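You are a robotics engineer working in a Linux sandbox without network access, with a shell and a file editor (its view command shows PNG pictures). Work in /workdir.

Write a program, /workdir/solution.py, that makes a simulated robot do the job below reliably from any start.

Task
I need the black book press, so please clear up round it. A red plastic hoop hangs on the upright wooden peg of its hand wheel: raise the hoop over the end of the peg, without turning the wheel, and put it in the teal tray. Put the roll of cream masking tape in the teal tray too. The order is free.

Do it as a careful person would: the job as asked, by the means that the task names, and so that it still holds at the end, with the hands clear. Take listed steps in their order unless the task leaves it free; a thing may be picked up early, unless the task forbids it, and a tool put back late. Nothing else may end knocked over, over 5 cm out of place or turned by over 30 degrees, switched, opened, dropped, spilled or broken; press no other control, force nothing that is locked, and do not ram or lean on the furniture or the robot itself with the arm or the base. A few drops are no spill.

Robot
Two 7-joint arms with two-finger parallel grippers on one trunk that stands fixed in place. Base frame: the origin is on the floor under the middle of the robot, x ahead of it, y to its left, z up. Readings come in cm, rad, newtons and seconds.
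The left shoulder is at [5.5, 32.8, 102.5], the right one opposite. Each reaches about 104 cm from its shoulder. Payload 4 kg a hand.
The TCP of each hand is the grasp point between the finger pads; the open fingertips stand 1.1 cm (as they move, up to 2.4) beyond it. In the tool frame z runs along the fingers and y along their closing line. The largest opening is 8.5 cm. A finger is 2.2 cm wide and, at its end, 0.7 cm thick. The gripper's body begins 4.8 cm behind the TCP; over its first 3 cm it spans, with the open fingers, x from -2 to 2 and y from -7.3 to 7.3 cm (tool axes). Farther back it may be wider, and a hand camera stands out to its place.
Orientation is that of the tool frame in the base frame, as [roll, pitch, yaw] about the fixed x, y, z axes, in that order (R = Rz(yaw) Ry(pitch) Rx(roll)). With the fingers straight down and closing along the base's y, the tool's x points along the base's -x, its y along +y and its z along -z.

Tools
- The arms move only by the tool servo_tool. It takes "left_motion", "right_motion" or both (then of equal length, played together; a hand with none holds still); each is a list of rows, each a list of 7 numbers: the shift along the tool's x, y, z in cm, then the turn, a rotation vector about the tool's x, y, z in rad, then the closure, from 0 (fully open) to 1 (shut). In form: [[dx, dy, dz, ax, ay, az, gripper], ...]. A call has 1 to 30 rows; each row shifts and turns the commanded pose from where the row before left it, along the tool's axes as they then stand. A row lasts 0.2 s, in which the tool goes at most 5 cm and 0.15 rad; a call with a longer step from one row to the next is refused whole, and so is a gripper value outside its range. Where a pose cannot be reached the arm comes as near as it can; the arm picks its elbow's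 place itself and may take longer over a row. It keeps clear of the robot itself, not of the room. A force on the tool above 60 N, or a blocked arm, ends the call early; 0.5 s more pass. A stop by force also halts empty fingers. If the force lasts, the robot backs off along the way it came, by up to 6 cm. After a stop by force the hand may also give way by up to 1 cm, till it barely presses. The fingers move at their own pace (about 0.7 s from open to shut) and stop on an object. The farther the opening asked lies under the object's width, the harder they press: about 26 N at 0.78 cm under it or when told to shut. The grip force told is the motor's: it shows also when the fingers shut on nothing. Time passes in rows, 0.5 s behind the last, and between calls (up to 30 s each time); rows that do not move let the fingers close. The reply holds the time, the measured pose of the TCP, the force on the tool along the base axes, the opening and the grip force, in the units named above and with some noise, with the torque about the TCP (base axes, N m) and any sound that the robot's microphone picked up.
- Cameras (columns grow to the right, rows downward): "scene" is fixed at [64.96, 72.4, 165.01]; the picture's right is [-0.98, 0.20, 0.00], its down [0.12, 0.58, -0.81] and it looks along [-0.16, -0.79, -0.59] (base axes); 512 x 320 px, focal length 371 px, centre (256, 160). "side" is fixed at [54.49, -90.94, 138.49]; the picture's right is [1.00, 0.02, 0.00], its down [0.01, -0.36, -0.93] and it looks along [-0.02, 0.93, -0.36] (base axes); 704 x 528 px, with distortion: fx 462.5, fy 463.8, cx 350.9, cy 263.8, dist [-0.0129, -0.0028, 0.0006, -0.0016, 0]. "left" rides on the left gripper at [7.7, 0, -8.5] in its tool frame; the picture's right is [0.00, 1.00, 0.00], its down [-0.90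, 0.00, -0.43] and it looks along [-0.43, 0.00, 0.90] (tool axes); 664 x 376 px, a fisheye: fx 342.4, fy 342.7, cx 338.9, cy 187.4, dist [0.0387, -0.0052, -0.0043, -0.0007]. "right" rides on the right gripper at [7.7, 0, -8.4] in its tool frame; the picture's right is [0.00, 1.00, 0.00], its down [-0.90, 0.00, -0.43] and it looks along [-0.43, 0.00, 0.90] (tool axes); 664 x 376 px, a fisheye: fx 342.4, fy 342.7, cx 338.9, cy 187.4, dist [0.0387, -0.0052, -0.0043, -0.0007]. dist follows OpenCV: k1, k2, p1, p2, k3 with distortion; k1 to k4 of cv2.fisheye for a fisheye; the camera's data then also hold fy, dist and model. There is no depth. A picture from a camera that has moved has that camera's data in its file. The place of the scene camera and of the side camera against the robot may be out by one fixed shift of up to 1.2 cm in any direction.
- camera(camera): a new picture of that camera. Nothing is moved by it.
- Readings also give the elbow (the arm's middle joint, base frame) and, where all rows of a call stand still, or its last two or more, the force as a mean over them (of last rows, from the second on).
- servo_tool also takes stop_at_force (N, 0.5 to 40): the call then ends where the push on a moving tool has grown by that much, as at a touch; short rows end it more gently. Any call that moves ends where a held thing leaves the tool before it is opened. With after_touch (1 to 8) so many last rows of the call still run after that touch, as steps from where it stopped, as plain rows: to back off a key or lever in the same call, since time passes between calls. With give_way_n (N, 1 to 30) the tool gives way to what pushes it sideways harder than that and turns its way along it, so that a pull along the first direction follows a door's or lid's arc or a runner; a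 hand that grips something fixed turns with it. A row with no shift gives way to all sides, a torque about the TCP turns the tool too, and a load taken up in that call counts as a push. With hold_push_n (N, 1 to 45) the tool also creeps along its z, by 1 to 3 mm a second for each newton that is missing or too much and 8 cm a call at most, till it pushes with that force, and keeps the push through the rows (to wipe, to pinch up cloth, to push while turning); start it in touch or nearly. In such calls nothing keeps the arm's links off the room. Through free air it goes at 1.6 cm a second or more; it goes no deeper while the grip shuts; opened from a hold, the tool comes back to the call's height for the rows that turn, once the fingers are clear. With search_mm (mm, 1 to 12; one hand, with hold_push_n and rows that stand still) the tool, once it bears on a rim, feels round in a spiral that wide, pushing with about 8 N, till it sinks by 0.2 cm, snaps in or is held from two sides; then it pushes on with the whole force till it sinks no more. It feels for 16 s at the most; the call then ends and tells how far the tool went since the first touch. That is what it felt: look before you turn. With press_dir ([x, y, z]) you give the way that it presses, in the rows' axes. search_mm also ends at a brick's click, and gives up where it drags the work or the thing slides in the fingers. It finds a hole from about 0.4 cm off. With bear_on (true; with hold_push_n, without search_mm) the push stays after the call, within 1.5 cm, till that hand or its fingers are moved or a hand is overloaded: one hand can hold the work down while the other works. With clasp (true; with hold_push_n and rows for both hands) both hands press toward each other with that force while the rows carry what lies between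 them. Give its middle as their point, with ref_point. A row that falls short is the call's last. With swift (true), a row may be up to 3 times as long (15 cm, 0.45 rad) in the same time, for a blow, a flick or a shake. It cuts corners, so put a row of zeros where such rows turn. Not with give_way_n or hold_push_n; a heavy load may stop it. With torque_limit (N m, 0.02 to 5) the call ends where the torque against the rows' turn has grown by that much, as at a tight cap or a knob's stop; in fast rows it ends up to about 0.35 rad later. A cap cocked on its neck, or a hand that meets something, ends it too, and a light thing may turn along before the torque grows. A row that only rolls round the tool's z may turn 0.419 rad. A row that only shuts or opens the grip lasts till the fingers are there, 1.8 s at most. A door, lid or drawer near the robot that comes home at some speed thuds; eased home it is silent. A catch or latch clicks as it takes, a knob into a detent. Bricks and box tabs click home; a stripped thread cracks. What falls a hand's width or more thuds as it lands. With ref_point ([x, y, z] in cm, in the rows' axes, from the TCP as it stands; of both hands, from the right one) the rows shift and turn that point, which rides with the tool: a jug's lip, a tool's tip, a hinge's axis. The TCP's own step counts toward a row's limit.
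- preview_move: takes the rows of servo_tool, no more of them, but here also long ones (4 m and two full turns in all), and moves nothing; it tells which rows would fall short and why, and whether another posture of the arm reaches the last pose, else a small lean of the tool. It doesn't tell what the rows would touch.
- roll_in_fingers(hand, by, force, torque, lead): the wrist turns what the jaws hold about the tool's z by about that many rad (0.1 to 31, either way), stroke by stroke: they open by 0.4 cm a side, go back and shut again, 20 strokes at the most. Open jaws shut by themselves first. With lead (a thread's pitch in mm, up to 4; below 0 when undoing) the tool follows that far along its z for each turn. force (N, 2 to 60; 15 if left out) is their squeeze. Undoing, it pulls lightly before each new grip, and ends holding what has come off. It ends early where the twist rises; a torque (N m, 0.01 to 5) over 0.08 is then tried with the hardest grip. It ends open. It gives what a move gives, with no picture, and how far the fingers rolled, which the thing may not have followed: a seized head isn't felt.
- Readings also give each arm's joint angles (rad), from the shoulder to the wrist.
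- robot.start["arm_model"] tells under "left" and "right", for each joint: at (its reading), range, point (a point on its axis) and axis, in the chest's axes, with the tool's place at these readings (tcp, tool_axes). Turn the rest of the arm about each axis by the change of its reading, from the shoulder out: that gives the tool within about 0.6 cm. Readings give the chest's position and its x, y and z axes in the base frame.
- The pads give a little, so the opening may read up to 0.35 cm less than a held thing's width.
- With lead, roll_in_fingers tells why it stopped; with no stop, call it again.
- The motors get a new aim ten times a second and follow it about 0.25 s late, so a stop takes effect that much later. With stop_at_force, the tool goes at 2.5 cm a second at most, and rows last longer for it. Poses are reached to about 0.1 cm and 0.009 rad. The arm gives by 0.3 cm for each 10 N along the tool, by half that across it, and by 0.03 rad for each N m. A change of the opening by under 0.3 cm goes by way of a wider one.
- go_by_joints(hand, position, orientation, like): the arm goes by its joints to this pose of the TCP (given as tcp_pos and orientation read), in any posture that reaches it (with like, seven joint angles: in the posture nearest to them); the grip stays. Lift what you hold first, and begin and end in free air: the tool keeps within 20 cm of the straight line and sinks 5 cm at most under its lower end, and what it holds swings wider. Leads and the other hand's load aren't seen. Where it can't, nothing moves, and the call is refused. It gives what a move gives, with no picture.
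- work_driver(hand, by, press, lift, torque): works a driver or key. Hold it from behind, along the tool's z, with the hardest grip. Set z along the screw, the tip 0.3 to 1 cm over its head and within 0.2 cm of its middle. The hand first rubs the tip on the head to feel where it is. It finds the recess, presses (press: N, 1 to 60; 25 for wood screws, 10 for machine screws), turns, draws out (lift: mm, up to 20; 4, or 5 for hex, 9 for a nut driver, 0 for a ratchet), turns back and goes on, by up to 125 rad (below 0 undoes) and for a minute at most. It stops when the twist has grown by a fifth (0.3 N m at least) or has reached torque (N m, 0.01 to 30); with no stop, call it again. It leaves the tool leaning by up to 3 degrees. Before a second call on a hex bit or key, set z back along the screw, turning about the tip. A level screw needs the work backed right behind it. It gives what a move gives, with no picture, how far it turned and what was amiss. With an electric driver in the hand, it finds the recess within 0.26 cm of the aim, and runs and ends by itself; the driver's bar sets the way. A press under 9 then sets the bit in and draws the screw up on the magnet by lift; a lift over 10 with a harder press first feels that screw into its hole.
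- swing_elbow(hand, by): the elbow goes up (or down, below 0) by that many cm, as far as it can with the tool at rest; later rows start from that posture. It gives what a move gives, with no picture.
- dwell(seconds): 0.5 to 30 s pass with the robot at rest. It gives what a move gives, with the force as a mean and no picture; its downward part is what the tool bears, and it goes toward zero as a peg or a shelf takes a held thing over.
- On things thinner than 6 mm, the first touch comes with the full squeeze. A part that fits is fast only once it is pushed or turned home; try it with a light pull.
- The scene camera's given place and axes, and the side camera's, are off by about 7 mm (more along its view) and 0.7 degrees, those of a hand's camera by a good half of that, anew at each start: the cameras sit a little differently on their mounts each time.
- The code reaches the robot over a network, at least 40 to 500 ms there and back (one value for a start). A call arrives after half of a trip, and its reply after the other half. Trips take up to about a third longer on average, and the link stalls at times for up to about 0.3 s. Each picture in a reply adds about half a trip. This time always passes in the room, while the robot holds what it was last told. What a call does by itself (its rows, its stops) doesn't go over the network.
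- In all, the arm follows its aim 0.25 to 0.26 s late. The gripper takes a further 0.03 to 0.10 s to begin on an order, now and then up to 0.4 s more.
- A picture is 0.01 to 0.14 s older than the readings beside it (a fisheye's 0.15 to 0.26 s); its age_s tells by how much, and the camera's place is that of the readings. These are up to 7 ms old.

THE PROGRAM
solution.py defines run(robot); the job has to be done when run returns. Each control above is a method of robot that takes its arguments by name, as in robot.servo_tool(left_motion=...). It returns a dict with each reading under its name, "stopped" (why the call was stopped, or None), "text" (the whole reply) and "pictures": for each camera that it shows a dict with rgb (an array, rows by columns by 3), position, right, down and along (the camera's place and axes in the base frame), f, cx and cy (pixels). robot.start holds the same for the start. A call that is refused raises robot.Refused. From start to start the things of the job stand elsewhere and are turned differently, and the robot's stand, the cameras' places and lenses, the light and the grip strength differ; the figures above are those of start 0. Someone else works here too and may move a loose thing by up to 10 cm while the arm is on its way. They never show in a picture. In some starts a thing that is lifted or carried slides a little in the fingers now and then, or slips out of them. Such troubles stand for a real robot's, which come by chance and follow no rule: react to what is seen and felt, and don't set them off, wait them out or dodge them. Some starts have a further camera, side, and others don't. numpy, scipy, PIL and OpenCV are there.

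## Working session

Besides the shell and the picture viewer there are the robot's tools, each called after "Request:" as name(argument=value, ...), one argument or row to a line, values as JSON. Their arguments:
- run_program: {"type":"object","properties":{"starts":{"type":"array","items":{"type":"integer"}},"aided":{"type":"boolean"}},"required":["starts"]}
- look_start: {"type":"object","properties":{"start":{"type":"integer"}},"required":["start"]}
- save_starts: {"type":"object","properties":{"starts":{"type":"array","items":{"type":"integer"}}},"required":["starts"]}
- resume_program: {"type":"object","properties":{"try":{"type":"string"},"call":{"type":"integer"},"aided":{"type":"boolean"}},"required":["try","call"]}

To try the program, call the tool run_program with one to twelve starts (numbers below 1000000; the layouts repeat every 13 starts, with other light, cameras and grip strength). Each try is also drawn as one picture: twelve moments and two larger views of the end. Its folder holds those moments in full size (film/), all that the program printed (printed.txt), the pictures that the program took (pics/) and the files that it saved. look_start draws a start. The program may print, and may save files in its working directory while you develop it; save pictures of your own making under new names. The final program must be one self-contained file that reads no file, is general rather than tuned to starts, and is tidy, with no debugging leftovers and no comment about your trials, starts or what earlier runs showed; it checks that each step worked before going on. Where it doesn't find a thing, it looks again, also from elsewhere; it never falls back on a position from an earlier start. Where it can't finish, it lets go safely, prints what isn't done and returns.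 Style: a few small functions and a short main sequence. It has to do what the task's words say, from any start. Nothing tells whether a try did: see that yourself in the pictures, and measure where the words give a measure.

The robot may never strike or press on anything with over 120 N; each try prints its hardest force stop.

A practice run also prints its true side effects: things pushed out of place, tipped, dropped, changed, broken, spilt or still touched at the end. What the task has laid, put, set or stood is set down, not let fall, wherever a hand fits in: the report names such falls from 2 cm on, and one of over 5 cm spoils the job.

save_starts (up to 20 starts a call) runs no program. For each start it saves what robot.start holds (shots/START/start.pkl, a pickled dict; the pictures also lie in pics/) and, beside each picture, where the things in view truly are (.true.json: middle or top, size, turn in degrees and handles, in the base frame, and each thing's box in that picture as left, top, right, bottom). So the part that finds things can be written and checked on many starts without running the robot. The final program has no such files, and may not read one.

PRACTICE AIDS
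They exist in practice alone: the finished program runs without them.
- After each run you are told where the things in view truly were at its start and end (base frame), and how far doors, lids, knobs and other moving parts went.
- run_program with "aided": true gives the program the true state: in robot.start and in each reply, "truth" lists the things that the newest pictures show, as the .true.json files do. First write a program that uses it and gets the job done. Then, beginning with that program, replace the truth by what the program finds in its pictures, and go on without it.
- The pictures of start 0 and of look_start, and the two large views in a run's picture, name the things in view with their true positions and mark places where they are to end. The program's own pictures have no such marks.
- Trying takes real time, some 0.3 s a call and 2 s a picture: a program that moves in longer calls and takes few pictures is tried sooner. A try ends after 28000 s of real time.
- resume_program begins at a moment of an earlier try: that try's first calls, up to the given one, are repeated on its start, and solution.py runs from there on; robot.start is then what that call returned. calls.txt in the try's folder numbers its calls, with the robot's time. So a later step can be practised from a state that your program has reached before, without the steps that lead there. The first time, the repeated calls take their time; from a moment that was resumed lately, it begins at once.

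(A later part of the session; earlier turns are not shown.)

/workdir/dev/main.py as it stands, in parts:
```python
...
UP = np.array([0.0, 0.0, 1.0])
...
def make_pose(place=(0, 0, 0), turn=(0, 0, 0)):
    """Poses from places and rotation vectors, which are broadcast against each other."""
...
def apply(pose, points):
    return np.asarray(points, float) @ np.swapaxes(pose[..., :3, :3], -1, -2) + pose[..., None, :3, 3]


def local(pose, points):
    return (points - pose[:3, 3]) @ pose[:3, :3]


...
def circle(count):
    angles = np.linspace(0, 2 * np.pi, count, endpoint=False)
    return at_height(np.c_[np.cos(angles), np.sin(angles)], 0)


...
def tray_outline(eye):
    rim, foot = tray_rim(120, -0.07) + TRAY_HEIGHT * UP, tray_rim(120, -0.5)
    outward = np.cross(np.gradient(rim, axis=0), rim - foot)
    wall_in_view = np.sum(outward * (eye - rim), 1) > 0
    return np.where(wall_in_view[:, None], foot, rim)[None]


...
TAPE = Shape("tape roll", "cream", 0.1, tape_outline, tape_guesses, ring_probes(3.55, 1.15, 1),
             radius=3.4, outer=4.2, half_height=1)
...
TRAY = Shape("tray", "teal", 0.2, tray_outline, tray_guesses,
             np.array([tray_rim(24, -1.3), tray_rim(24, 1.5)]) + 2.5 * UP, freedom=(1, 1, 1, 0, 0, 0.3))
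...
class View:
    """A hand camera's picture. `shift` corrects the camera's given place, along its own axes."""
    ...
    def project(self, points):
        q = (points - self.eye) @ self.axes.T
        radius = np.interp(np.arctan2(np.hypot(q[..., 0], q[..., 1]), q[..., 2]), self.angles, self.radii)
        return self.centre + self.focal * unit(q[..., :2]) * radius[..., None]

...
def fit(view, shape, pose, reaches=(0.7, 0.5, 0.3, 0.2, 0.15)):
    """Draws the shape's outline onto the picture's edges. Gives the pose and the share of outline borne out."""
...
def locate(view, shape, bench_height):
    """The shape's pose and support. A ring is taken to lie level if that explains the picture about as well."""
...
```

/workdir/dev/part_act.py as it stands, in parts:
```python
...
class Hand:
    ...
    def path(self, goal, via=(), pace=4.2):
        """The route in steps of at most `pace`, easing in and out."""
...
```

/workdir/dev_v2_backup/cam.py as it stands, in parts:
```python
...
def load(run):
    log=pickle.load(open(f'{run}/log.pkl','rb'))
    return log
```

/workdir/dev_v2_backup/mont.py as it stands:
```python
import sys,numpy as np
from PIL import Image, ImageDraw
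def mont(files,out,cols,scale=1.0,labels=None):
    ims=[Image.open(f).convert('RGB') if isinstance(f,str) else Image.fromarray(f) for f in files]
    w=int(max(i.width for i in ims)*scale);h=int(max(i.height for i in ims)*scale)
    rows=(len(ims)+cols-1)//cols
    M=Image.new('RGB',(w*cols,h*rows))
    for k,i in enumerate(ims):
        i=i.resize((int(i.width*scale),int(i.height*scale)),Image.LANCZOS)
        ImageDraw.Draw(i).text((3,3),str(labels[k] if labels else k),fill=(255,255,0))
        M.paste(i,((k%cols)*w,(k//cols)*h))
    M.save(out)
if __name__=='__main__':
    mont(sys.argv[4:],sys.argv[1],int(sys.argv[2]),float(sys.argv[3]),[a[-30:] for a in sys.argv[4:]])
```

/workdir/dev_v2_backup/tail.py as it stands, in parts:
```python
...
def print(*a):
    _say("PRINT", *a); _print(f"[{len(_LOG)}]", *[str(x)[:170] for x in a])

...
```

Request:
run_program(
  starts=[100,101,102,103,104,105,106,107,108,109,110,111],
)

```text
start 100: the program ran to its end; ended at 203 s after 79 calls; force stops 0; side effects: none; picture: runs/016_start100/film.png
truly, at the start (base frame, cm): plastic hoop middle [74.6, -8.0, 111.2], turned 90.0 degrees; finished tray top [78.5, -30.3, 86.4], turned -169.0 degrees; masking tape roll middle [64.6, 8.1, 87.0], turned -20.0 degrees; binding wire middle [62.8, 29.0, 86.5], turned -90.0 degrees; binding wire middle [66.3, 29.0, 86.5], turned -90.0 degrees; song page block middle [64.3, 48.0, 86.2], turned -90.0 degrees; leather bookmark middle [62.8, -52.0, 86.1], turned -90.0 degrees; leather bookmark middle [68.3, -52.0, 86.1], turned -90.0 degrees
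truly, at the end (base frame, cm): plastic hoop middle [83.0, -29.3, 87.0], turned 133.0 degrees; finished tray top [78.3, -30.6, 86.4], turned -169.0 degrees; masking tape roll middle [73.9, -31.3, 87.4], turned -63.0 degrees; leather bookmark middle [62.8, -52.0, 86.1], turned -90.0 degrees; song page block middle [64.3, 48.0, 86.2], turned -90.0 degrees; binding wire middle [62.8, 29.0, 86.5], turned -90.0 degrees; binding wire middle [66.3, 29.0, 86.5], turned -90.0 degrees; leather bookmark middle [68.3, -52.0, 86.1], turned -90.0 degrees; hot foil stamper lever middle [87.4, -52.0, 116.9], turned to -0.0 degrees (shut 0.0, open 70.0)
truly, parts that move: hot foil stamper lever turns from 0 (shut) to 70 (open) degrees: -0 at the start, -0 to -0 on the way, -0 at the end; wire closer lever turns from 0 (shut) to 60 (open) degrees: -0 at the start, -0 to -0 on the way, -0 at the end; book press crank wheel turns from 0 (shut) to 1080 (open) degrees: 0 at the start, 0 to 0 on the way, 0 at the end; book press platen slides from 0 (shut) to 59 (open) mm: 0 at the start, 0 to 0 on the way, 0 at the end; book press rubber pad slides from 0 (shut) to 12 (open) mm: -0 at the start, -0 to -0 on the way, -0 at the end; hot foil stamper ram slides from 0 (shut) to 34 (open) mm: 0 at the start, 0 to 0 on the way, 0 at the end; wire closer ram slides from 0 (shut) to 32 (open) mm: 0 at the start, 0 to 0 on the way, 0 at the end; card stock cupboard door turns from 0 (shut) to 110 (open) degrees: 0 at the start, 0 to 0 on the way, 0 at the end

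start 101: the program ran to its end; ended at 232 s after 96 calls; force stops 0; side effects: none; picture: runs/016_start101/film.png
truly, at the start (base frame, cm): plastic hoop middle [69.6, -3.0, 111.2], turned 90.0 degrees; finished tray top [53.1, -35.1, 86.4], turned 95.0 degrees; masking tape roll middle [69.5, 16.8, 87.0], turned -117.0 degrees; finished tray middle [53.1, -35.1, 87.7], turned 95.0 degrees; binding wire middle [53.8, 22.8, 86.5], turned -90.0 degrees; song page block middle [55.3, 41.8, 86.2], turned -90.0 degrees; binding wire middle [57.3, 22.8, 86.5], turned -90.0 degrees; glued journal middle [57.3, -14.2, 86.7], turned -90.0 degrees; leather bookmark middle [53.8, -58.2, 86.1], turned -90.0 degrees; sketch page block middle [55.3, 58.8, 86.2], turned -90.0 degrees; leather bookmark middle [59.3, -58.2, 86.1], turned -90.0 degrees
truly, at the end (base frame, cm): plastic hoop middle [53.5, -39.8, 87.0], turned 29.0 degrees; finished tray top [53.1, -35.1, 86.4], turned 95.0 degrees; masking tape roll middle [52.7, -30.6, 87.4], turned -108.0 degrees; finished tray middle [53.1, -35.1, 87.7], turned 95.0 degrees; song page block middle [55.3, 41.8, 86.2], turned -90.0 degrees; hot foil stamper lever middle [82.4, -47.0, 116.9], turned to -0.0 degrees (shut 0.0, open 70.0); leather bookmark middle [53.8, -58.2, 86.1], turned -90.0 degrees; sketch page block middle [55.3, 58.8, 86.2], turned -90.0 degrees; binding wire middle [53.8, 22.8, 86.5], turned -90.0 degrees; leather bookmark middle [59.3, -58.2, 86.1], turned -90.0 degrees; binding wire middle [57.3, 22.8, 86.5], turned -90.0 degrees; wire closer lever middle [85.1, 45.0, 114.8], turned to -0.0 degrees (shut 0.0, open 60.0); hot foil stamper ram middle [79.3, -47.0, 95.3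], slid to 0.0 (shut 0.0, open 3.4); wire closer ram middle [82.3, 45.0, 95.9], slid to 0.0 (shut 0.0, open 3.2)
truly, parts that move: wire closer lever turns from 0 (shut) to 60 (open) degrees: -0 at the start, -0 to -0 on the way, -0 at the end; wire closer ram slides from 0 (shut) to 32 (open) mm: 0 at the start, 0 to 0 on the way, 0 at the end; hot foil stamper lever turns from 0 (shut) to 70 (open) degrees: -0 at the start, -0 to -0 on the way, -0 at the end; hot foil stamper ram slides from 0 (shut) to 34 (open) mm: 0 at the start, 0 to 0 on the way, 0 at the end; book press crank wheel turns from 0 (shut) to 1080 (open) degrees: 0 at the start, 0 to 0 on the way, 0 at the end; book press platen slides from 0 (shut) to 59 (open) mm: 0 at the start, 0 to 0 on the way, 0 at the end; book press rubber pad slides from 0 (shut) to 12 (open) mm: -0 at the start, -0 to -0 on the way, -0 at the end; hot foil stamper power switch turns from -25 (shut) to 25 (open) degrees: -25 at the start, -25 to -25 on the way, -25 at the end
Looking again: the fingers did not get hold of the tape roll.

start 102: the program ran to its end; ended at 388 s after 144 calls; force stops 0; side effects: none; picture: runs/016_start102/film.png
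truly, at the start (base frame, cm): plastic hoop middle [69.6, -3.0, 111.2], turned 90.0 degrees; finished tray top [72.3, -24.6, 86.4], turned -10.0 degrees; masking tape roll middle [77.8, 25.0, 87.0], turned 6.0 degrees; leather bookmark middle [53.8, -32.9, 86.1], turned -90.0 degrees; binding wire middle [53.8, 48.1, 86.5], turned -90.0 degrees; leather bookmark middle [59.3, -32.9, 86.1], turned -90.0 degrees; binding wire middle [57.3, 48.1, 86.5], turned -90.0 degrees; glued journal middle [57.3, 11.1, 86.7], turned -90.0 degrees; finished tray middle [72.3, -24.6, 87.7], turned -10.0 degrees
truly, at the end (base frame, cm): plastic hoop middle [67.9, -23.9, 87.0], turned -101.0 degrees; finished tray top [72.3, -24.6, 86.4], turned -10.0 degrees; masking tape roll middle [76.8, -25.3, 87.4], turned -8.0 degrees; binding wire middle [53.8, 48.1, 86.5], turned -90.0 degrees; leather bookmark middle [53.8, -32.9, 86.1], turned -90.0 degrees; binding wire middle [57.3, 48.1, 86.5], turned -90.0 degrees; leather bookmark middle [59.3, -32.9, 86.1], turned -90.0 degrees; hot foil stamper lever middle [82.4, -47.0, 116.9], turned to -0.0 degrees (shut 0.0, open 70.0); wire closer lever middle [85.1, 45.0, 114.8], turned to -0.0 degrees (shut 0.0, open 60.0); hot foil stamper ram middle [79.3, -47.0, 95.3], slid to 0.0 (shut 0.0, open 3.4); song page block middle [55.3, 67.1, 86.2], turned -90.0 degrees; wire closer ram middle [82.3, 45.0, 95.9], slid to 0.0 (shut 0.0, open 3.2)
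truly, parts that move: wire closer lever turns from 0 (shut) to 60 (open) degrees: -0 at the start, -0 to -0 on the way, -0 at the end; wire closer ram slides from 0 (shut) to 32 (open) mm: 0 at the start, 0 to 0 on the way, 0 at the end; hot foil stamper lever turns from 0 (shut) to 70 (open) degrees: -0 at the start, -0 to -0 on the way, -0 at the end; hot foil stamper ram slides from 0 (shut) to 34 (open) mm: 0 at the start, 0 to 0 on the way, 0 at the end; book press crank wheel turns from 0 (shut) to 1080 (open) degrees: 0 at the start, 0 to 0 on the way, 0 at the end; book press platen slides from 0 (shut) to 59 (open) mm: 0 at the start, 0 to 0 on the way, 0 at the end; book press rubber pad slides from 0 (shut) to 12 (open) mm: -0 at the start, -0 to -0 on the way, -0 at the end; hot foil stamper power switch turns from -25 (shut) to 25 (open) degrees: -25 at the start, -25 to -25 on the way, -25 at the end
Looking again: the fingers did not get hold of the tape roll.
Looking again: the tape roll could not be brought to its place.

start 103: the program ran to its end; ended at 272 s after 104 calls; force stops 0; side effects: none; picture: runs/016_start103/film.png
truly, at the start (base frame, cm): plastic hoop middle [74.6, -8.0, 111.2], turned 90.0 degrees; finished tray top [60.6, -17.2, 86.4], turned -149.0 degrees; masking tape roll middle [69.0, 51.4, 87.0], turned -6.0 degrees; leather bookmark middle [58.8, -34.4, 86.1], turned -90.0 degrees; binding wire middle [58.8, 46.6, 86.5], turned -90.0 degrees; leather bookmark middle [64.3, -34.4, 86.1], turned -90.0 degrees; finished tray middle [60.6, -17.2, 87.7], turned -149.0 degrees; binding wire middle [62.3, 46.6, 86.5], turned -90.0 degrees; glued journal middle [62.3, 9.6, 86.7], turned -90.0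 degrees
truly, at the end (base frame, cm): plastic hoop middle [56.8, -19.5, 87.0], turned -22.0 degrees; finished tray top [60.7, -17.1, 86.4], turned -149.0 degrees; masking tape roll middle [64.6, -14.8, 87.4], turned -15.0 degrees; binding wire middle [58.8, 46.6, 86.5], turned -90.0 degrees; leather bookmark middle [58.8, -34.4, 86.1], turned -90.0 degrees; binding wire middle [62.3, 46.6, 86.5], turned -90.0 degrees; leather bookmark middle [64.3, -34.4, 86.1], turned -90.0 degrees; hot foil stamper lever middle [87.4, -52.0, 116.9], turned to -0.0 degrees (shut 0.0, open 70.0); song page block middle [60.3, 65.6, 86.2], turned -90.0 degrees; finished tray middle [60.7, -17.1, 87.7], turned -149.0 degrees
truly, parts that move: hot foil stamper lever turns from 0 (shut) to 70 (open) degrees: -0 at the start, -0 to -0 on the way, -0 at the end; wire closer lever turns from 0 (shut) to 60 (open) degrees: -0 at the start, -0 to -0 on the way, -0 at the end; book press crank wheel turns from 0 (shut) to 1080 (open) degrees: 0 at the start, 0 to 0 on the way, 0 at the end; book press platen slides from 0 (shut) to 59 (open) mm: 0 at the start, 0 to 0 on the way, 0 at the end; book press rubber pad slides from 0 (shut) to 12 (open) mm: -0 at the start, -0 to -0 on the way, -0 at the end; hot foil stamper ram slides from 0 (shut) to 34 (open) mm: 0 at the start, 0 to 0 on the way, 0 at the end; wire closer ram slides from 0 (shut) to 32 (open) mm: 0 at the start, 0 to 0 on the way, 0 at the end; page punch ram slides from 0 (shut) to 27 (open) mm: 0 at the start, 0 to 0 on the way, 0 at the end

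start 104: the program ran to its end; ended at 229 s after 96 calls; force stops 0; side effects: none; picture: runs/016_start104/film.png
truly, at the start (base frame, cm): plastic hoop middle [69.6, -3.0, 111.2], turned 90.0 degrees; finished tray top [59.3, -28.9, 86.4], turned 71.0 degrees; masking tape roll middle [59.7, 15.0, 87.0], turned 70.0 degrees; binding wire middle [53.8, 28.2, 86.5], turned -90.0 degrees; binding wire middle [57.3, 28.2, 86.5], turned -90.0 degrees; finished tray middle [59.3, -28.9, 87.7], turned 71.0 degrees; song page block middle [55.3, 47.2, 86.2], turned -90.0 degrees; leather bookmark middle [53.8, -52.8, 86.1], turned -90.0 degrees; leather bookmark middle [59.3, -52.8, 86.1], turned -90.0 degrees; glued journal middle [57.3, -8.8, 86.7], turned -90.0 degrees; sketch page block middle [55.3, 64.2, 86.2], turned -90.0 degrees
truly, at the end (base frame, cm): plastic hoop middle [57.7, -33.3, 87.0], turned 23.0 degrees; finished tray top [59.3, -28.9, 86.4], turned 71.0 degrees; masking tape roll middle [60.9, -24.6, 87.4], turned 66.0 degrees; song page block middle [55.3, 47.2, 86.2], turned -90.0 degrees; leather bookmark middle [53.8, -52.8, 86.1], turned -90.0 degrees; binding wire middle [53.8, 28.2, 86.5], turned -90.0 degrees; hot foil stamper lever middle [82.4, -47.0, 116.9], turned to -0.0 degrees (shut 0.0, open 70.0); binding wire middle [57.3, 28.2, 86.5], turned -90.0 degrees; finished tray middle [59.3, -28.9, 87.7], turned 71.0 degrees; leather bookmark middle [59.3, -52.8, 86.1], turned -90.0 degrees; wire closer lever middle [85.1, 45.0, 114.8], turned to -0.0 degrees (shut 0.0, open 60.0); sketch page block middle [55.3, 64.2, 86.2], turned -90.0 degrees; hot foil stamper ram middle [79.3, -47.0, 95.3], slid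 to 0.0 (shut 0.0, open 3.4); wire closer ram middle [82.3, 45.0, 95.9], slid to 0.0 (shut 0.0, open 3.2)
truly, parts that move: wire closer lever turns from 0 (shut) to 60 (open) degrees: -0 at the start, -0 to -0 on the way, -0 at the end; wire closer ram slides from 0 (shut) to 32 (open) mm: 0 at the start, 0 to 0 on the way, 0 at the end; hot foil stamper lever turns from 0 (shut) to 70 (open) degrees: -0 at the start, -0 to -0 on the way, -0 at the end; hot foil stamper ram slides from 0 (shut) to 34 (open) mm: 0 at the start, 0 to 0 on the way, 0 at the end; book press crank wheel turns from 0 (shut) to 1080 (open) degrees: 0 at the start, 0 to 0 on the way, 0 at the end; book press platen slides from 0 (shut) to 59 (open) mm: 0 at the start, 0 to 0 on the way, 0 at the end; book press rubber pad slides from 0 (shut) to 12 (open) mm: -0 at the start, -0 to -0 on the way, -0 at the end
Looking again: the fingers did not get hold of the tape roll.

start 105: the program ran to its end; ended at 241 s after 96 calls; force stops 0; side effects: none; picture: runs/016_start105/film.png
truly, at the start (base frame, cm): plastic hoop middle [74.6, -18.0, 111.2], turned 90.0 degrees; finished tray top [63.6, -19.3, 86.4], turned 79.0 degrees; masking tape roll middle [59.0, 16.7, 87.0], turned -6.0 degrees; binding wire middle [58.8, 38.1, 86.5], turned -90.0 degrees; leather bookmark middle [58.8, -42.9, 86.1], turned -90.0 degrees; binding wire middle [62.3, 38.1, 86.5], turned -90.0 degrees; leather bookmark middle [64.3, -42.9, 86.1], turned -90.0 degrees; finished tray middle [63.6, -19.3, 87.7], turned 79.0 degrees; song page block middle [60.3, 57.1, 86.2], turned -90.0 degrees
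truly, at the end (base frame, cm): plastic hoop middle [62.7, -23.9, 87.0], turned 27.0 degrees; finished tray top [63.6, -19.3, 86.4], turned 79.0 degrees; masking tape roll middle [64.7, -14.8, 87.4], turned 23.0 degrees; binding wire middle [58.8, 38.1, 86.5], turned -90.0 degrees; leather bookmark middle [58.8, -42.9, 86.1], turned -90.0 degrees; binding wire middle [62.3, 38.1, 86.5], turned -90.0 degrees; leather bookmark middle [64.3, -42.9, 86.1], turned -90.0 degrees; song page block middle [60.3, 57.1, 86.2], turned -90.0 degrees; finished tray middle [63.6, -19.3, 87.7], turned 79.0 degrees
truly, parts that move: wire closer lever turns from 0 (shut) to 60 (open) degrees: -0 at the start, -0 to -0 on the way, -0 at the end; wire closer ram slides from 0 (shut) to 32 (open) mm: 0 at the start, 0 to 0 on the way, 0 at the end; book press crank wheel turns from 0 (shut) to 1080 (open) degrees: 0 at the start, 0 to 0 on the way, 0 at the end; book press platen slides from 0 (shut) to 59 (open) mm: 0 at the start, 0 to 0 on the way, 0 at the end; book press rubber pad slides from 0 (shut) to 12 (open) mm: -0 at the start, -0 to -0 on the way, -0 at the end; card stock cupboard door turns from 0 (shut) to 110 (open) degrees: 0 at the start, 0 to 0 on the way, 0 at the end
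Looking again: the fingers did not get hold of the tape roll.

start 106: the program ran to its end; ended at 258 s after 78 calls; force stops 0; side effects: none; picture: runs/016_start106/film.png
truly, at the start (base frame, cm): plastic hoop middle [74.6, -3.0, 111.2], turned 90.0 degrees; finished tray top [63.0, -11.1, 86.4], turned 90.0 degrees; masking tape roll middle [84.8, 29.7, 87.0], turned -28.0 degrees; leather bookmark middle [58.8, -32.1, 86.1], turned -90.0 degrees; binding wire middle [58.8, 48.9, 86.5], turned -90.0 degrees; leather bookmark middle [64.3, -32.1, 86.1], turned -90.0 degrees; binding wire middle [62.3, 48.9, 86.5], turned -90.0 degrees; glued journal middle [62.3, 11.9, 86.7], turned -90.0 degrees; finished tray middle [63.0, -11.1, 87.7], turned 90.0 degrees
truly, at the end (base frame, cm): plastic hoop middle [63.1, -15.7, 87.0], turned 42.0 degrees; finished tray top [63.0, -11.1, 86.4], turned 90.0 degrees; masking tape roll middle [63.1, -6.5, 87.4], turned -38.0 degrees; binding wire middle [58.8, 48.9, 86.5], turned -90.0 degrees; leather bookmark middle [58.8, -32.1, 86.1], turned -90.0 degrees; binding wire middle [62.3, 48.9, 86.5], turned -90.0 degrees; leather bookmark middle [64.3, -32.1, 86.1], turned -90.0 degrees; hot foil stamper lever middle [87.4, -47.0, 116.9], turned to -0.0 degrees (shut 0.0, open 70.0)
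truly, parts that move: hot foil stamper lever turns from 0 (shut) to 70 (open) degrees: -0 at the start, -0 to -0 on the way, -0 at the end; book press crank wheel turns from 0 (shut) to 1080 (open) degrees: 0 at the start, 0 to 0 on the way, 0 at the end; wire closer lever turns from 0 (shut) to 60 (open) degrees: -0 at the start, -0 to -0 on the way, -0 at the end; book press platen slides from 0 (shut) to 59 (open) mm: 0 at the start, 0 to 0 on the way, 0 at the end; book press rubber pad slides from 0 (shut) to 12 (open) mm: -0 at the start, -0 to -0 on the way, -0 at the end; hot foil stamper ram slides from 0 (shut) to 34 (open) mm: 0 at the start, 0 to 0 on the way, 0 at the end; wire closer ram slides from 0 (shut) to 32 (open) mm: 0 at the start, 0 to 0 on the way, 0 at the end

start 107: the program ran to its end; ended at 272 s after 100 calls; force stops 0; side effects: none; picture: runs/016_start107/film.png
truly, at the start (base frame, cm): plastic hoop middle [69.6, -8.0, 111.2], turned 90.0 degrees; finished tray top [59.5, -21.1, 86.4], turned 123.0 degrees; masking tape roll middle [72.1, 12.6, 87.0], turned 116.0 degrees; binding wire middle [53.8, 37.1, 86.5], turned -90.0 degrees; leather bookmark middle [53.8, -43.9, 86.1], turned -90.0 degrees; binding wire middle [57.3, 37.1, 86.5], turned -90.0 degrees; leather bookmark middle [59.3, -43.9, 86.1], turned -90.0 degrees; finished tray middle [59.5, -21.1, 87.7], turned 123.0 degrees; song page block middle [55.3, 56.1, 86.2], turned -90.0 degrees
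truly, at the end (base frame, cm): plastic hoop middle [62.0, -25.0, 87.0], turned 62.0 degrees; finished tray top [59.5, -21.1, 86.4], turned 123.0 degrees; masking tape roll middle [57.0, -17.3, 87.4], turned 159.0 degrees; binding wire middle [53.8, 37.1, 86.5], turned -90.0 degrees; leather bookmark middle [53.8, -43.9, 86.1], turned -90.0 degrees; binding wire middle [57.3, 37.1, 86.5], turned -90.0 degrees; leather bookmark middle [59.3, -43.9, 86.1], turned -90.0 degrees; song page block middle [55.3, 56.1, 86.2], turned -90.0 degrees; hot foil stamper lever middle [82.4, -52.0, 116.9], turned to -0.0 degrees (shut 0.0, open 70.0); wire closer lever middle [85.1, 40.0, 114.8], turned to -0.0 degrees (shut 0.0, open 60.0); finished tray middle [59.5, -21.1, 87.7], turned 123.0 degrees; hot foil stamper ram middle [79.3, -52.0, 95.3], slid to 0.0 (shut 0.0, open 3.4); wire closer ram middle [82.3, 40.0, 95.9], slid to 0.0 (shut 0.0, open 3.2)
truly, parts that move: wire closer lever turns from 0 (shut) to 60 (open) degrees: -0 at the start, -0 to -0 on the way, -0 at the end; wire closer ram slides from 0 (shut) to 32 (open) mm: 0 at the start, 0 to 0 on the way, 0 at the end; hot foil stamper lever turns from 0 (shut) to 70 (open) degrees: -0 at the start, -0 to -0 on the way, -0 at the end; hot foil stamper ram slides from 0 (shut) to 34 (open) mm: 0 at the start, 0 to 0 on the way, 0 at the end; book press crank wheel turns from 0 (shut) to 1080 (open) degrees: 0 at the start, 0 to 0 on the way, 0 at the end; book press platen slides from 0 (shut) to 59 (open) mm: 0 at the start, 0 to 0 on the way, 0 at the end; book press rubber pad slides from 0 (shut) to 12 (open) mm: -0 at the start, -0 to -0 on the way, -0 at the end; card stock cupboard door turns from 0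 (shut) to 110 (open) degrees: 0 at the start, 0 to 0 on the way, 0 at the end
Looking again: the left hand did not get where it was to go: stopped in row 26 (left hand): the held thing left the tool; the commanded pose is now the measured one.

start 108: the program ran to its end; ended at 200 s after 78 calls; force stops 0; side effects: none; picture: runs/016_start108/film.png
truly, at the start (base frame, cm): plastic hoop middle [69.6, -3.0, 111.2], turned 90.0 degrees; finished tray top [63.9, -26.8, 86.4], turned -17.0 degrees; masking tape roll middle [72.4, 18.0, 87.0], turned 46.0 degrees; binding wire middle [53.8, 38.7, 86.5], turned -90.0 degrees; leather bookmark middle [53.8, -42.3, 86.1], turned -90.0 degrees; binding wire middle [57.3, 38.7, 86.5], turned -90.0 degrees; leather bookmark middle [59.3, -42.3, 86.1], turned -90.0 degrees; finished tray middle [63.9, -26.8, 87.7], turned -17.0 degrees; song page block middle [55.3, 57.7, 86.2], turned -90.0 degrees
truly, at the end (base frame, cm): plastic hoop middle [68.2, -28.3, 87.0], turned 99.0 degrees; finished tray top [63.9, -26.8, 86.4], turned -17.0 degrees; masking tape roll middle [59.7, -25.3, 87.4], turned -71.0 degrees; binding wire middle [53.8, 38.7, 86.5], turned -90.0 degrees; leather bookmark middle [53.8, -42.3, 86.1], turned -90.0 degrees; binding wire middle [57.3, 38.7, 86.5], turned -90.0 degrees; leather bookmark middle [59.3, -42.3, 86.1], turned -90.0 degrees; hot foil stamper lever middle [82.4, -47.0, 116.9], turned to -0.0 degrees (shut 0.0, open 70.0); song page block middle [55.3, 57.7, 86.2], turned -90.0 degrees; wire closer lever middle [85.1, 45.0, 114.8], turned to -0.0 degrees (shut 0.0, open 60.0); finished tray middle [63.9, -26.8, 87.7], turned -17.0 degrees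; hot foil stamper ram middle [79.3, -47.0, 95.3], slid to 0.0 (shut 0.0, open 3.4); wire closer ram middle [82.3, 45.0, 95.9], slid to 0.0 (shut 0.0, open 3.2)
truly, parts that move: wire closer lever turns from 0 (shut) to 60 (open) degrees: -0 at the start, -0 to -0 on the way, -0 at the end; wire closer ram slides from 0 (shut) to 32 (open) mm: 0 at the start, 0 to 0 on the way, 0 at the end; hot foil stamper lever turns from 0 (shut) to 70 (open) degrees: -0 at the start, -0 to -0 on the way, -0 at the end; hot foil stamper ram slides from 0 (shut) to 34 (open) mm: 0 at the start, 0 to 0 on the way, 0 at the end; book press crank wheel turns from 0 (shut) to 1080 (open) degrees: 0 at the start, 0 to 0 on the way, 0 at the end; book press platen slides from 0 (shut) to 59 (open) mm: 0 at the start, 0 to 0 on the way, 0 at the end; book press rubber pad slides from 0 (shut) to 12 (open) mm: -0 at the start, -0 to -0 on the way, -0 at the end; hot foil stamper power switch turns from -25 (shut) to 25 (open) degrees: -25 at the start, -25 to -25 on the way, -25 at the end

start 109: the program ran to its end; ended at 197 s after 77 calls; force stops 0; side effects: none; picture: runs/016_start109/film.png
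truly, at the start (base frame, cm): plastic hoop middle [74.6, -8.0, 111.2], turned 90.0 degrees; finished tray top [61.9, -16.2, 86.4], turned 94.0 degrees; masking tape roll middle [66.4, 20.4, 87.0], turned 160.0 degrees; leather bookmark middle [58.8, -37.7, 86.1], turned -90.0 degrees; binding wire middle [58.8, 43.3, 86.5], turned -90.0 degrees; binding wire middle [62.3, 43.3, 86.5], turned -90.0 degrees; leather bookmark middle [64.3, -37.7, 86.1], turned -90.0 degrees; finished tray middle [61.9, -16.2, 87.7], turned 94.0 degrees
truly, at the end (base frame, cm): plastic hoop middle [62.1, -20.8, 87.0], turned 35.0 degrees; finished tray top [61.8, -16.1, 86.4], turned 93.0 degrees; masking tape roll middle [61.6, -11.6, 87.4], turned -160.0 degrees; binding wire middle [58.8, 43.3, 86.5], turned -90.0 degrees; leather bookmark middle [58.8, -37.7, 86.1], turned -90.0 degrees; binding wire middle [62.3, 43.3, 86.5], turned -90.0 degrees; leather bookmark middle [64.3, -37.7, 86.1], turned -90.0 degrees; song page block middle [60.3, 62.3, 86.2], turned -90.0 degrees; hot foil stamper lever middle [87.4, -52.0, 116.9], turned to -0.0 degrees (shut 0.0, open 70.0)
truly, parts that move: hot foil stamper lever turns from 0 (shut) to 70 (open) degrees: -0 at the start, -0 to -0 on the way, -0 at the end; wire closer lever turns from 0 (shut) to 60 (open) degrees: -0 at the start, -0 to -0 on the way, -0 at the end; book press crank wheel turns from 0 (shut) to 1080 (open) degrees: 0 at the start, 0 to 0 on the way, 0 at the end; book press platen slides from 0 (shut) to 59 (open) mm: 0 at the start, 0 to 0 on the way, 0 at the end; book press rubber pad slides from 0 (shut) to 12 (open) mm: -0 at the start, -0 to -0 on the way, -0 at the end; hot foil stamper ram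 slides from 0 (shut) to 34 (open) mm: 0 at the start, 0 to 0 on the way, 0 at the end; wire closer ram slides from 0 (shut) to 32 (open) mm: 0 at the start, 0 to 0 on the way, 0 at the end

start 110: the program ran to its end; ended at 240 s after 96 calls; force stops 0; side effects: none; picture: runs/016_start110/film.png
truly, at the start (base frame, cm): plastic hoop middle [69.6, -3.0, 111.2], turned 90.0 degrees; finished tray top [59.6, -28.7, 86.4], turned -51.0 degrees; masking tape roll middle [76.1, 25.6, 87.0], turned 160.0 degrees; binding wire middle [53.8, 29.1, 86.5], turned -90.0 degrees; binding wire middle [57.3, 29.1, 86.5], turned -90.0 degrees; finished tray middle [59.6, -28.7, 87.7], turned -51.0 degrees; song page block middle [55.3, 48.1, 86.2], turned -90.0 degrees; leather bookmark middle [53.8, -51.9, 86.1], turned -90.0 degrees; leather bookmark middle [59.3, -51.9, 86.1], turned -90.0 degrees; glued journal middle [57.3, -7.9, 86.7], turned -90.0 degrees
truly, at the end (base frame, cm): plastic hoop middle [62.7, -32.4, 87.0], turned 23.0 degrees; finished tray top [59.6, -28.7, 86.4], turned -51.0 degrees; masking tape roll middle [56.8, -25.0, 87.4], turned 125.0 degrees; song page block middle [55.3, 48.1, 86.2], turned -90.0 degrees; leather bookmark middle [53.8, -51.9, 86.1], turned -90.0 degrees; binding wire middle [53.8, 29.1, 86.5], turned -90.0 degrees; hot foil stamper lever middle [82.4, -47.0, 116.9], turned to -0.0 degrees (shut 0.0, open 70.0); leather bookmark middle [59.3, -51.9, 86.1], turned -90.0 degrees; binding wire middle [57.3, 29.1, 86.5], turned -90.0 degrees; finished tray middle [59.6, -28.7, 87.7], turned -51.0 degrees; wire closer lever middle [85.1, 45.0, 114.8], turned to -0.0 degrees (shut 0.0,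 open 60.0); sketch page block middle [55.3, 65.1, 86.2], turned -90.0 degrees; hot foil stamper ram middle [79.3, -47.0, 95.3], slid to 0.0 (shut 0.0, open 3.4); wire closer ram middle [82.3, 45.0, 95.9], slid to 0.0 (shut 0.0, open 3.2)
truly, parts that move: wire closer lever turns from 0 (shut) to 60 (open) degrees: -0 at the start, -0 to -0 on the way, -0 at the end; wire closer ram slides from 0 (shut) to 32 (open) mm: 0 at the start, 0 to 0 on the way, 0 at the end; hot foil stamper lever turns from 0 (shut) to 70 (open) degrees: -0 at the start, -0 to -0 on the way, -0 at the end; hot foil stamper ram slides from 0 (shut) to 34 (open) mm: 0 at the start, 0 to 0 on the way, 0 at the end; book press crank wheel turns from 0 (shut) to 1080 (open) degrees: 0 at the start, 0 to 0 on the way, 0 at the end; book press platen slides from 0 (shut) to 59 (open) mm: 0 at the start, 0 to 0 on the way, 0 at the end; book press rubber pad slides from 0 (shut) to 12 (open) mm: -0 at the start, -0 to -0 on the way, -0 at the end; hot foil stamper power switch turns from -25 (shut) to 25 (open) degrees: -25 at the start, -25 to -25 on the way, -25 at the end
Looking again: the fingers did not get hold of the tape roll.

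start 111: the program ran to its end; ended at 286 s after 96 calls; force stops 0; side effects: none; picture: runs/016_start111/film.png
truly, at the start (base frame, cm): plastic hoop middle [74.6, -8.0, 111.2], turned 90.0 degrees; finished tray top [58.8, -34.5, 86.4], turned 98.0 degrees; masking tape roll middle [78.0, 24.3, 87.0], turned -100.0 degrees; finished tray middle [58.8, -34.5, 87.7], turned 98.0 degrees; binding wire middle [58.8, 24.4, 86.5], turned -90.0 degrees; song page block middle [60.3, 43.4, 86.2], turned -90.0 degrees; binding wire middle [62.3, 24.4, 86.5], turned -90.0 degrees; leather bookmark middle [58.8, -56.6, 86.1], turned -90.0 degrees; glued journal middle [62.3, -12.6, 86.7], turned -90.0 degrees; sketch page block middle [60.3, 60.4, 86.2], turned -90.0 degrees; leather bookmark middle [64.3, -56.6, 86.1], turned -90.0 degrees
truly, at the end (base frame, cm): plastic hoop middle [59.4, -38.9, 87.0], turned 13.0 degrees; finished tray top [58.8, -34.5, 86.4], turned 98.0 degrees; masking tape roll middle [58.3, -30.1, 87.4], turned -32.0 degrees; finished tray middle [58.8, -34.5, 87.7], turned 98.0 degrees; song page block middle [60.3, 43.4, 86.2], turned -90.0 degrees; leather bookmark middle [58.8, -56.6, 86.1], turned -90.0 degrees; binding wire middle [58.8, 24.4, 86.5], turned -90.0 degrees; sketch page block middle [60.3, 60.4, 86.2], turned -90.0 degrees; leather bookmark middle [64.3, -56.6, 86.1], turned -90.0 degrees; binding wire middle [62.3, 24.4, 86.5], turned -90.0 degrees; hot foil stamper lever middle [87.4, -52.0, 116.9], turned to -0.0 degrees (shut 0.0, open 70.0)
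truly, parts that move: hot foil stamper lever turns from 0 (shut) to 70 (open) degrees: -0 at the start, -0 to -0 on the way, -0 at the end; wire closer lever turns from 0 (shut) to 60 (open) degrees: -0 at the start, -0 to -0 on the way, -0 at the end; book press crank wheel turns from 0 (shut) to 1080 (open) degrees: 0 at the start, 0 to 0 on the way, 0 at the end; book press platen slides from 0 (shut) to 59 (open) mm: 0 at the start, 0 to 0 on the way, 0 at the end; book press rubber pad slides from 0 (shut) to 12 (open) mm: -0 at the start, -0 to -0 on the way, -0 at the end; hot foil stamper ram slides from 0 (shut) to 34 (open) mm: 0 at the start, 0 to 0 on the way, 0 at the end; wire closer ram slides from 0 (shut) to 32 (open) mm: 0 at the start, 0 to 0 on the way, 0 at the end
Looking again: the fingers met something on their way to the tape roll.
```

```bash
cd /workdir && ls runs/016_start102 runs/016_start102/pics | head -80; cat runs/016_start102/pics/$(ls runs/016_start102/pics | grep json | grep -v true | sed -n 8p); sed -n '75,125p' runs/016_start102/calls.txt | cut -c1-170
```

```text
runs/016_start102:
calls.txt
film
film.png
pics
printed.txt
solution.py

runs/016_start102/pics:
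000_left.json
000_left.png
000_right.json
000_right.png
000_scene.json
000_scene.png
000_side.json
000_side.png
004_left.json
004_left.png
006_left.json
006_left.png
008_left.json
008_left.png
012_right.json
012_right.png
014_right.json
014_right.png
016_right.json
016_right.png
019_left.json
019_left.png
021_right.json
021_right.png
024_left.json
024_left.png
026_right.json
026_right.png
030_right.json
030_right.png
045_right.json
045_right.png
059_left.json
059_left.png
061_right.json
061_right.png
064_left.json
064_left.png
066_right.json
066_right.png
070_left.json
070_left.png
083_left.json
083_left.png
085_right.json
085_right.png
087_left.json
087_left.png
089_right.json
089_right.png
093_right.json
093_right.png
102_right.json
102_right.png
104_right.json
104_right.png
107_right.json
107_right.png
109_right.json
109_right.png
112_right.json
112_right.png
114_right.json
114_right.png
117_right.json
117_right.png
119_right.json
119_right.png
122_right.json
122_right.png
124_right.json
{"position": [46.46, -41.98, 131.44], "right": [0.0059, -1.0, -0.0043], "down": [-0.9875, -0.0052, -0.1574], "along": [0.1573, 0.0052, -0.9875], "f": 342.4, "cx": 338.9, "cy": 187.4, "fy": 342.7, "dist": [0.0387, -0.0052, -0.0043, -0.0007], "model": "fisheye", "age_s": 0.162}75 178.7 s servo_tool
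76 180.3 s servo_tool
77 181.9 s servo_tool
78 188.6 s servo_tool
79 190.7 s servo_tool
80 190.8 s camera
81 197.5 s servo_tool
82 197.7 s camera
83 203.9 s servo_tool
84 204.1 s camera
85 211.4 s servo_tool
86 211.6 s camera
87 218.5 s servo_tool
88 218.6 s camera
89 224.9 s servo_tool
90 225.1 s camera
91 232.5 s servo_tool
92 232.6 s camera
93 239.4 s servo_tool
94 239.6 s camera
95 246.0 s servo_tool
96 246.2 s camera
97 252.1 s servo_tool
98 252.2 s camera
99 254.3 s servo_tool
100 261.0 s servo_tool
101 267.6 s servo_tool
102 274.2 s servo_tool
103 278.8 s servo_tool
104 280.2 s servo_tool
105 283.7 s servo_tool
106 287.2 s servo_tool
107 290.9 s servo_tool
108 293.3 s servo_tool
109 293.4 s camera
110 294.6 s servo_tool
111 294.7 s camera
112 296.8 s servo_tool
113 296.9 s camera
114 299.3 s servo_tool
115 299.4 s camera
116 308.6 s servo_tool
117 315.3 s servo_tool
118 316.3 s servo_tool
119 316.4 s camera
120 318.6 s servo_tool
121 321.8 s servo_tool
122 323.2 s servo_tool
123 324.7 s servo_tool
124 329.7 s servo_tool
125 329.8 s camera
```

View /workdir/runs/016_start102/film.png

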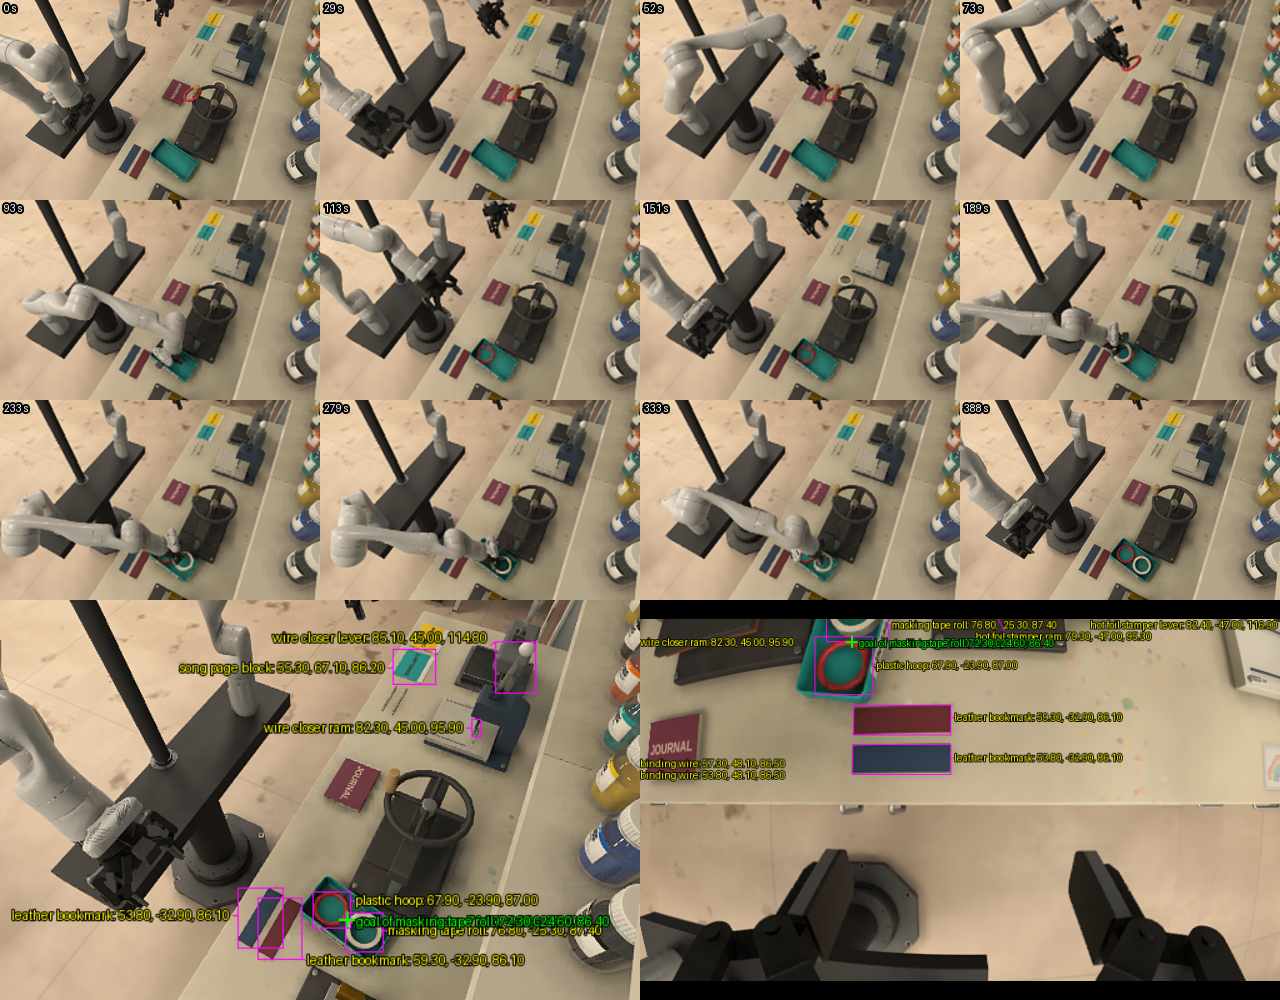

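```bash
cd /workdir/dev && cat >> lib.py <<'EOF'
import json,glob,os
from PIL import Image
def loadpic(f):
    d=json.load(open(f[:-4]+'.json')); d={k:(np.array(v) if isinstance(v,list) else v) for k,v in d.items()}
    d['rgb']=np.array(Image.open(f).convert('RGB')); return d
EOF
python3 - <<'EOF'
from lib import *
fs=sorted(glob.glob('/workdir/runs/016_start102/pics/1[0-2]*_right.png'))[:10]
ims=[];lab=[]
T=make_pose([72.3,-24.6,85.9],np.radians(-10)*UP)
for f in fs:
    p=loadpic(f); v=View(p); a,sa=fit(v,TRAY,T); b,sb=locate(v,TRAY,85.9)
    print(f[-13:],p['position'],'fit %.2f'%sa,a[:3,3]-T[:3,3],'loc %.2f'%sb,None if b is None else b[:3,3]-T[:3,3])
    im=p['rgb'].copy()
    for q in v.project(apply(a,tray_outline(local(a,v.eye))[0])): cv2.circle(im,tuple(int(x) for x in q),1,(255,255,0),-1)
    ims.append(im); lab.append(f[-13:])
mont(ims[:4],'m1.png',2,0.9,lab)
EOF
```

```text
102_right.png [ 75.74 -22.01 107.33] fit 0.31 [-0.47  0.43  1.09] loc 0.33 [ 0.2   0.59 -0.64]
104_right.png [ 75.6  -22.28 114.12] fit 0.32 [-0.06  0.58  0.16] loc 0.23 [ 5.74  4.14 -0.4 ]
107_right.png [ 75.36 -22.15 120.42] fit 0.37 [0.03 0.6  0.28] loc 0.37 [0.03 0.6  0.28]
109_right.png [ 75.54 -22.18 107.17] fit 0.26 [ 0.44  0.81 -1.94] loc 0.21 [3.05 5.89 0.36]
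112_right.png [ 75.71 -21.92 113.97] fit 0.31 [-0.03  0.57  0.14] loc 0.13 [7.06 3.99 0.41]
114_right.png [ 75.3  -22.24 120.27] fit 0.37 [-0.03  0.62  0.21] loc 0.38 [-0.04  0.63  0.24]
117_right.png [ 75.4  -22.04 107.04] fit 0.23 [-0.03  0.54  0.1 ] loc 0.20 [2.28 5.83 0.41]
119_right.png [ 75.67 -21.9  114.15] fit 0.31 [-0.03  0.59  0.11] loc 0.12 [ 5.25  3.38 -0.29]
122_right.png [ 75.41 -22.08 120.02] fit 0.34 [-0.05  0.6   0.26] loc 0.28 [ 0.59 -1.09 -4.44]
124_right.png [ 75.3  -22.2  120.09] fit 0.38 [-0.06  0.6   0.19] loc 0.38 [-0.06  0.61  0.2 ]
```

View /workdir/dev/m1.png

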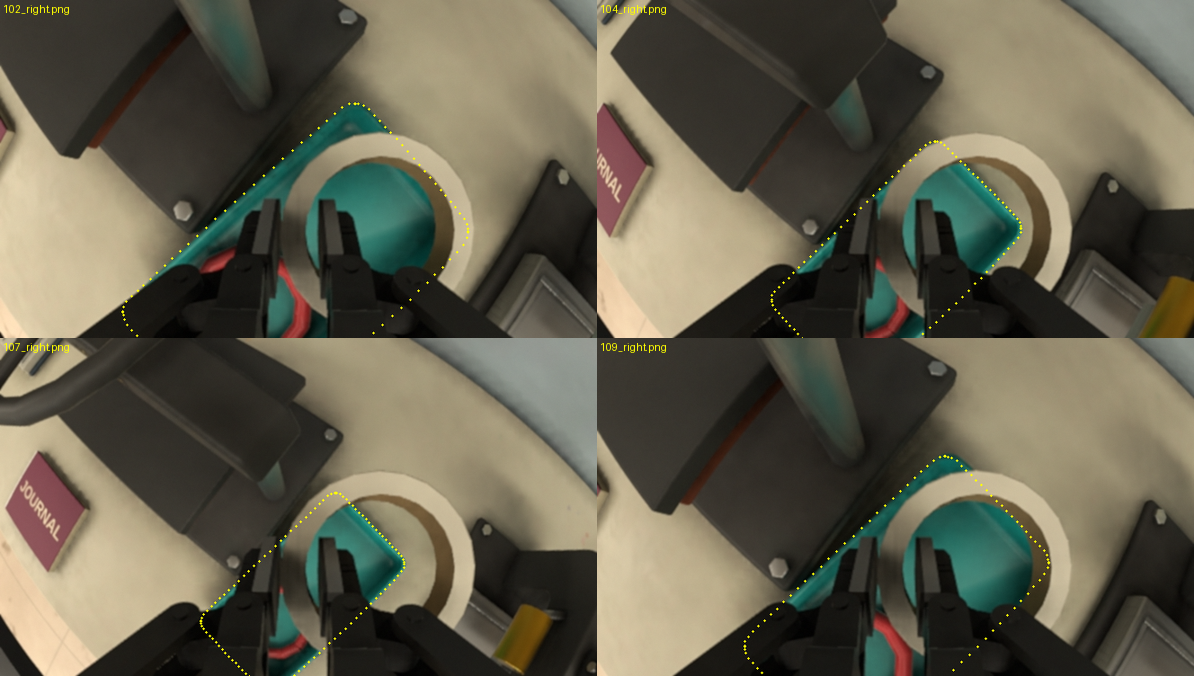

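```bash
cd /workdir/dev && python3 - <<'EOF'
from lib import *
ims=[];lab=[]
for s in (101,102,103,104,105,107,110,111):
    fs=sorted(glob.glob(f'/workdir/runs/016_start{s}/pics/*_[lr]*.png'))
    out=[]
    for f in fs[12:]:
        p=loadpic(f)
        if p['position'][2]>122: continue
        v=View(p); a,sa=locate(v,TAPE,85.9)
        out.append(f"{os.path.basename(f)[:5]} cam{np.round(p['position']).astype(int)} "+(f"tape{np.round(a[:3,3],1)} {sa:.2f}" if sa>0.6 else '-'))
    print(s,*out[:7],sep='\n   ')
EOF
```

```text
101
   043_r cam[ 60 -33 104] -
   068_l cam[ 68  20 107] tape[70.  17.  87.7] 0.94
   092_l cam[ 69  20 107] tape[73.9 20.7 87.6] 0.97
   099_l cam[ 53 -34 107] -
102
   045_r cam[ 69 -32 104] -
   070_l cam[ 79  20 106] tape[77.9 25.2 86.7] 0.99
   093_r cam[ 64  26 107] tape[68.9 26.5 87.1] 0.96
   102_r cam[ 76 -22 107] -
   104_r cam[ 76 -22 114] -
   107_r cam[ 75 -22 120] -
   109_r cam[ 76 -22 107] -
103
   033_r cam[ 61   2 121] -
   046_r cam[ 67 -20 103] -
   071_l cam[ 71  48 107] tape[69.2 50.7 86.9] 0.94
   079_l cam[ 67 -19 106] -
   081_l cam[ 66  23 105] -
   104_l cam[ 60  22 107] tape[59.9 25.1 86.8] 0.97
   111_l cam[ 67 -19 106] -
104
   043_r cam[ 64 -28 104] -
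   068_r cam[ 59   4 103] tape[59.8 14.7 87.1] 0.97
   092_r cam[ 63   1 105] tape[61.3  8.4 87.1] 0.97
   099_r cam[ 63 -33 104] -
105
   043_r cam[ 68 -17 104] -
   068_r cam[ 59  23 106] tape[59.1 16.6 86.9] 0.94
   092_l cam[ 62  15 107] tape[65.4 16.3 88.1] 0.97
   099_l cam[ 65 -20 106] -
107
   043_r cam[ 61 -16 104] -
   068_l cam[ 65  24 101] tape[72.1 12.6 87. ] 0.97
   094_l cam[ 64  26 100] tape[62.1  8.5 87.8] 0.98
   104_l cam[ 45 -22  99] -
110
   043_r cam[ 69 -26 104] -
   068_l cam[ 76  22 107] tape[76.2 25.4 87.3] 0.94
   091_l cam[ 69  23 107] tape[69.9 26.8 87.2] 0.94
   098_l cam[ 54 -29 107] -
111
   045_r cam[ 65 -33 104] -
   071_l cam[ 73  24 107] tape[78.2 23.9 86.3] 0.98
   094_r cam[62  8 99] tape[70.9 21.8 87.2] 0.99
   101_r cam[ 66 -38  99] -
```

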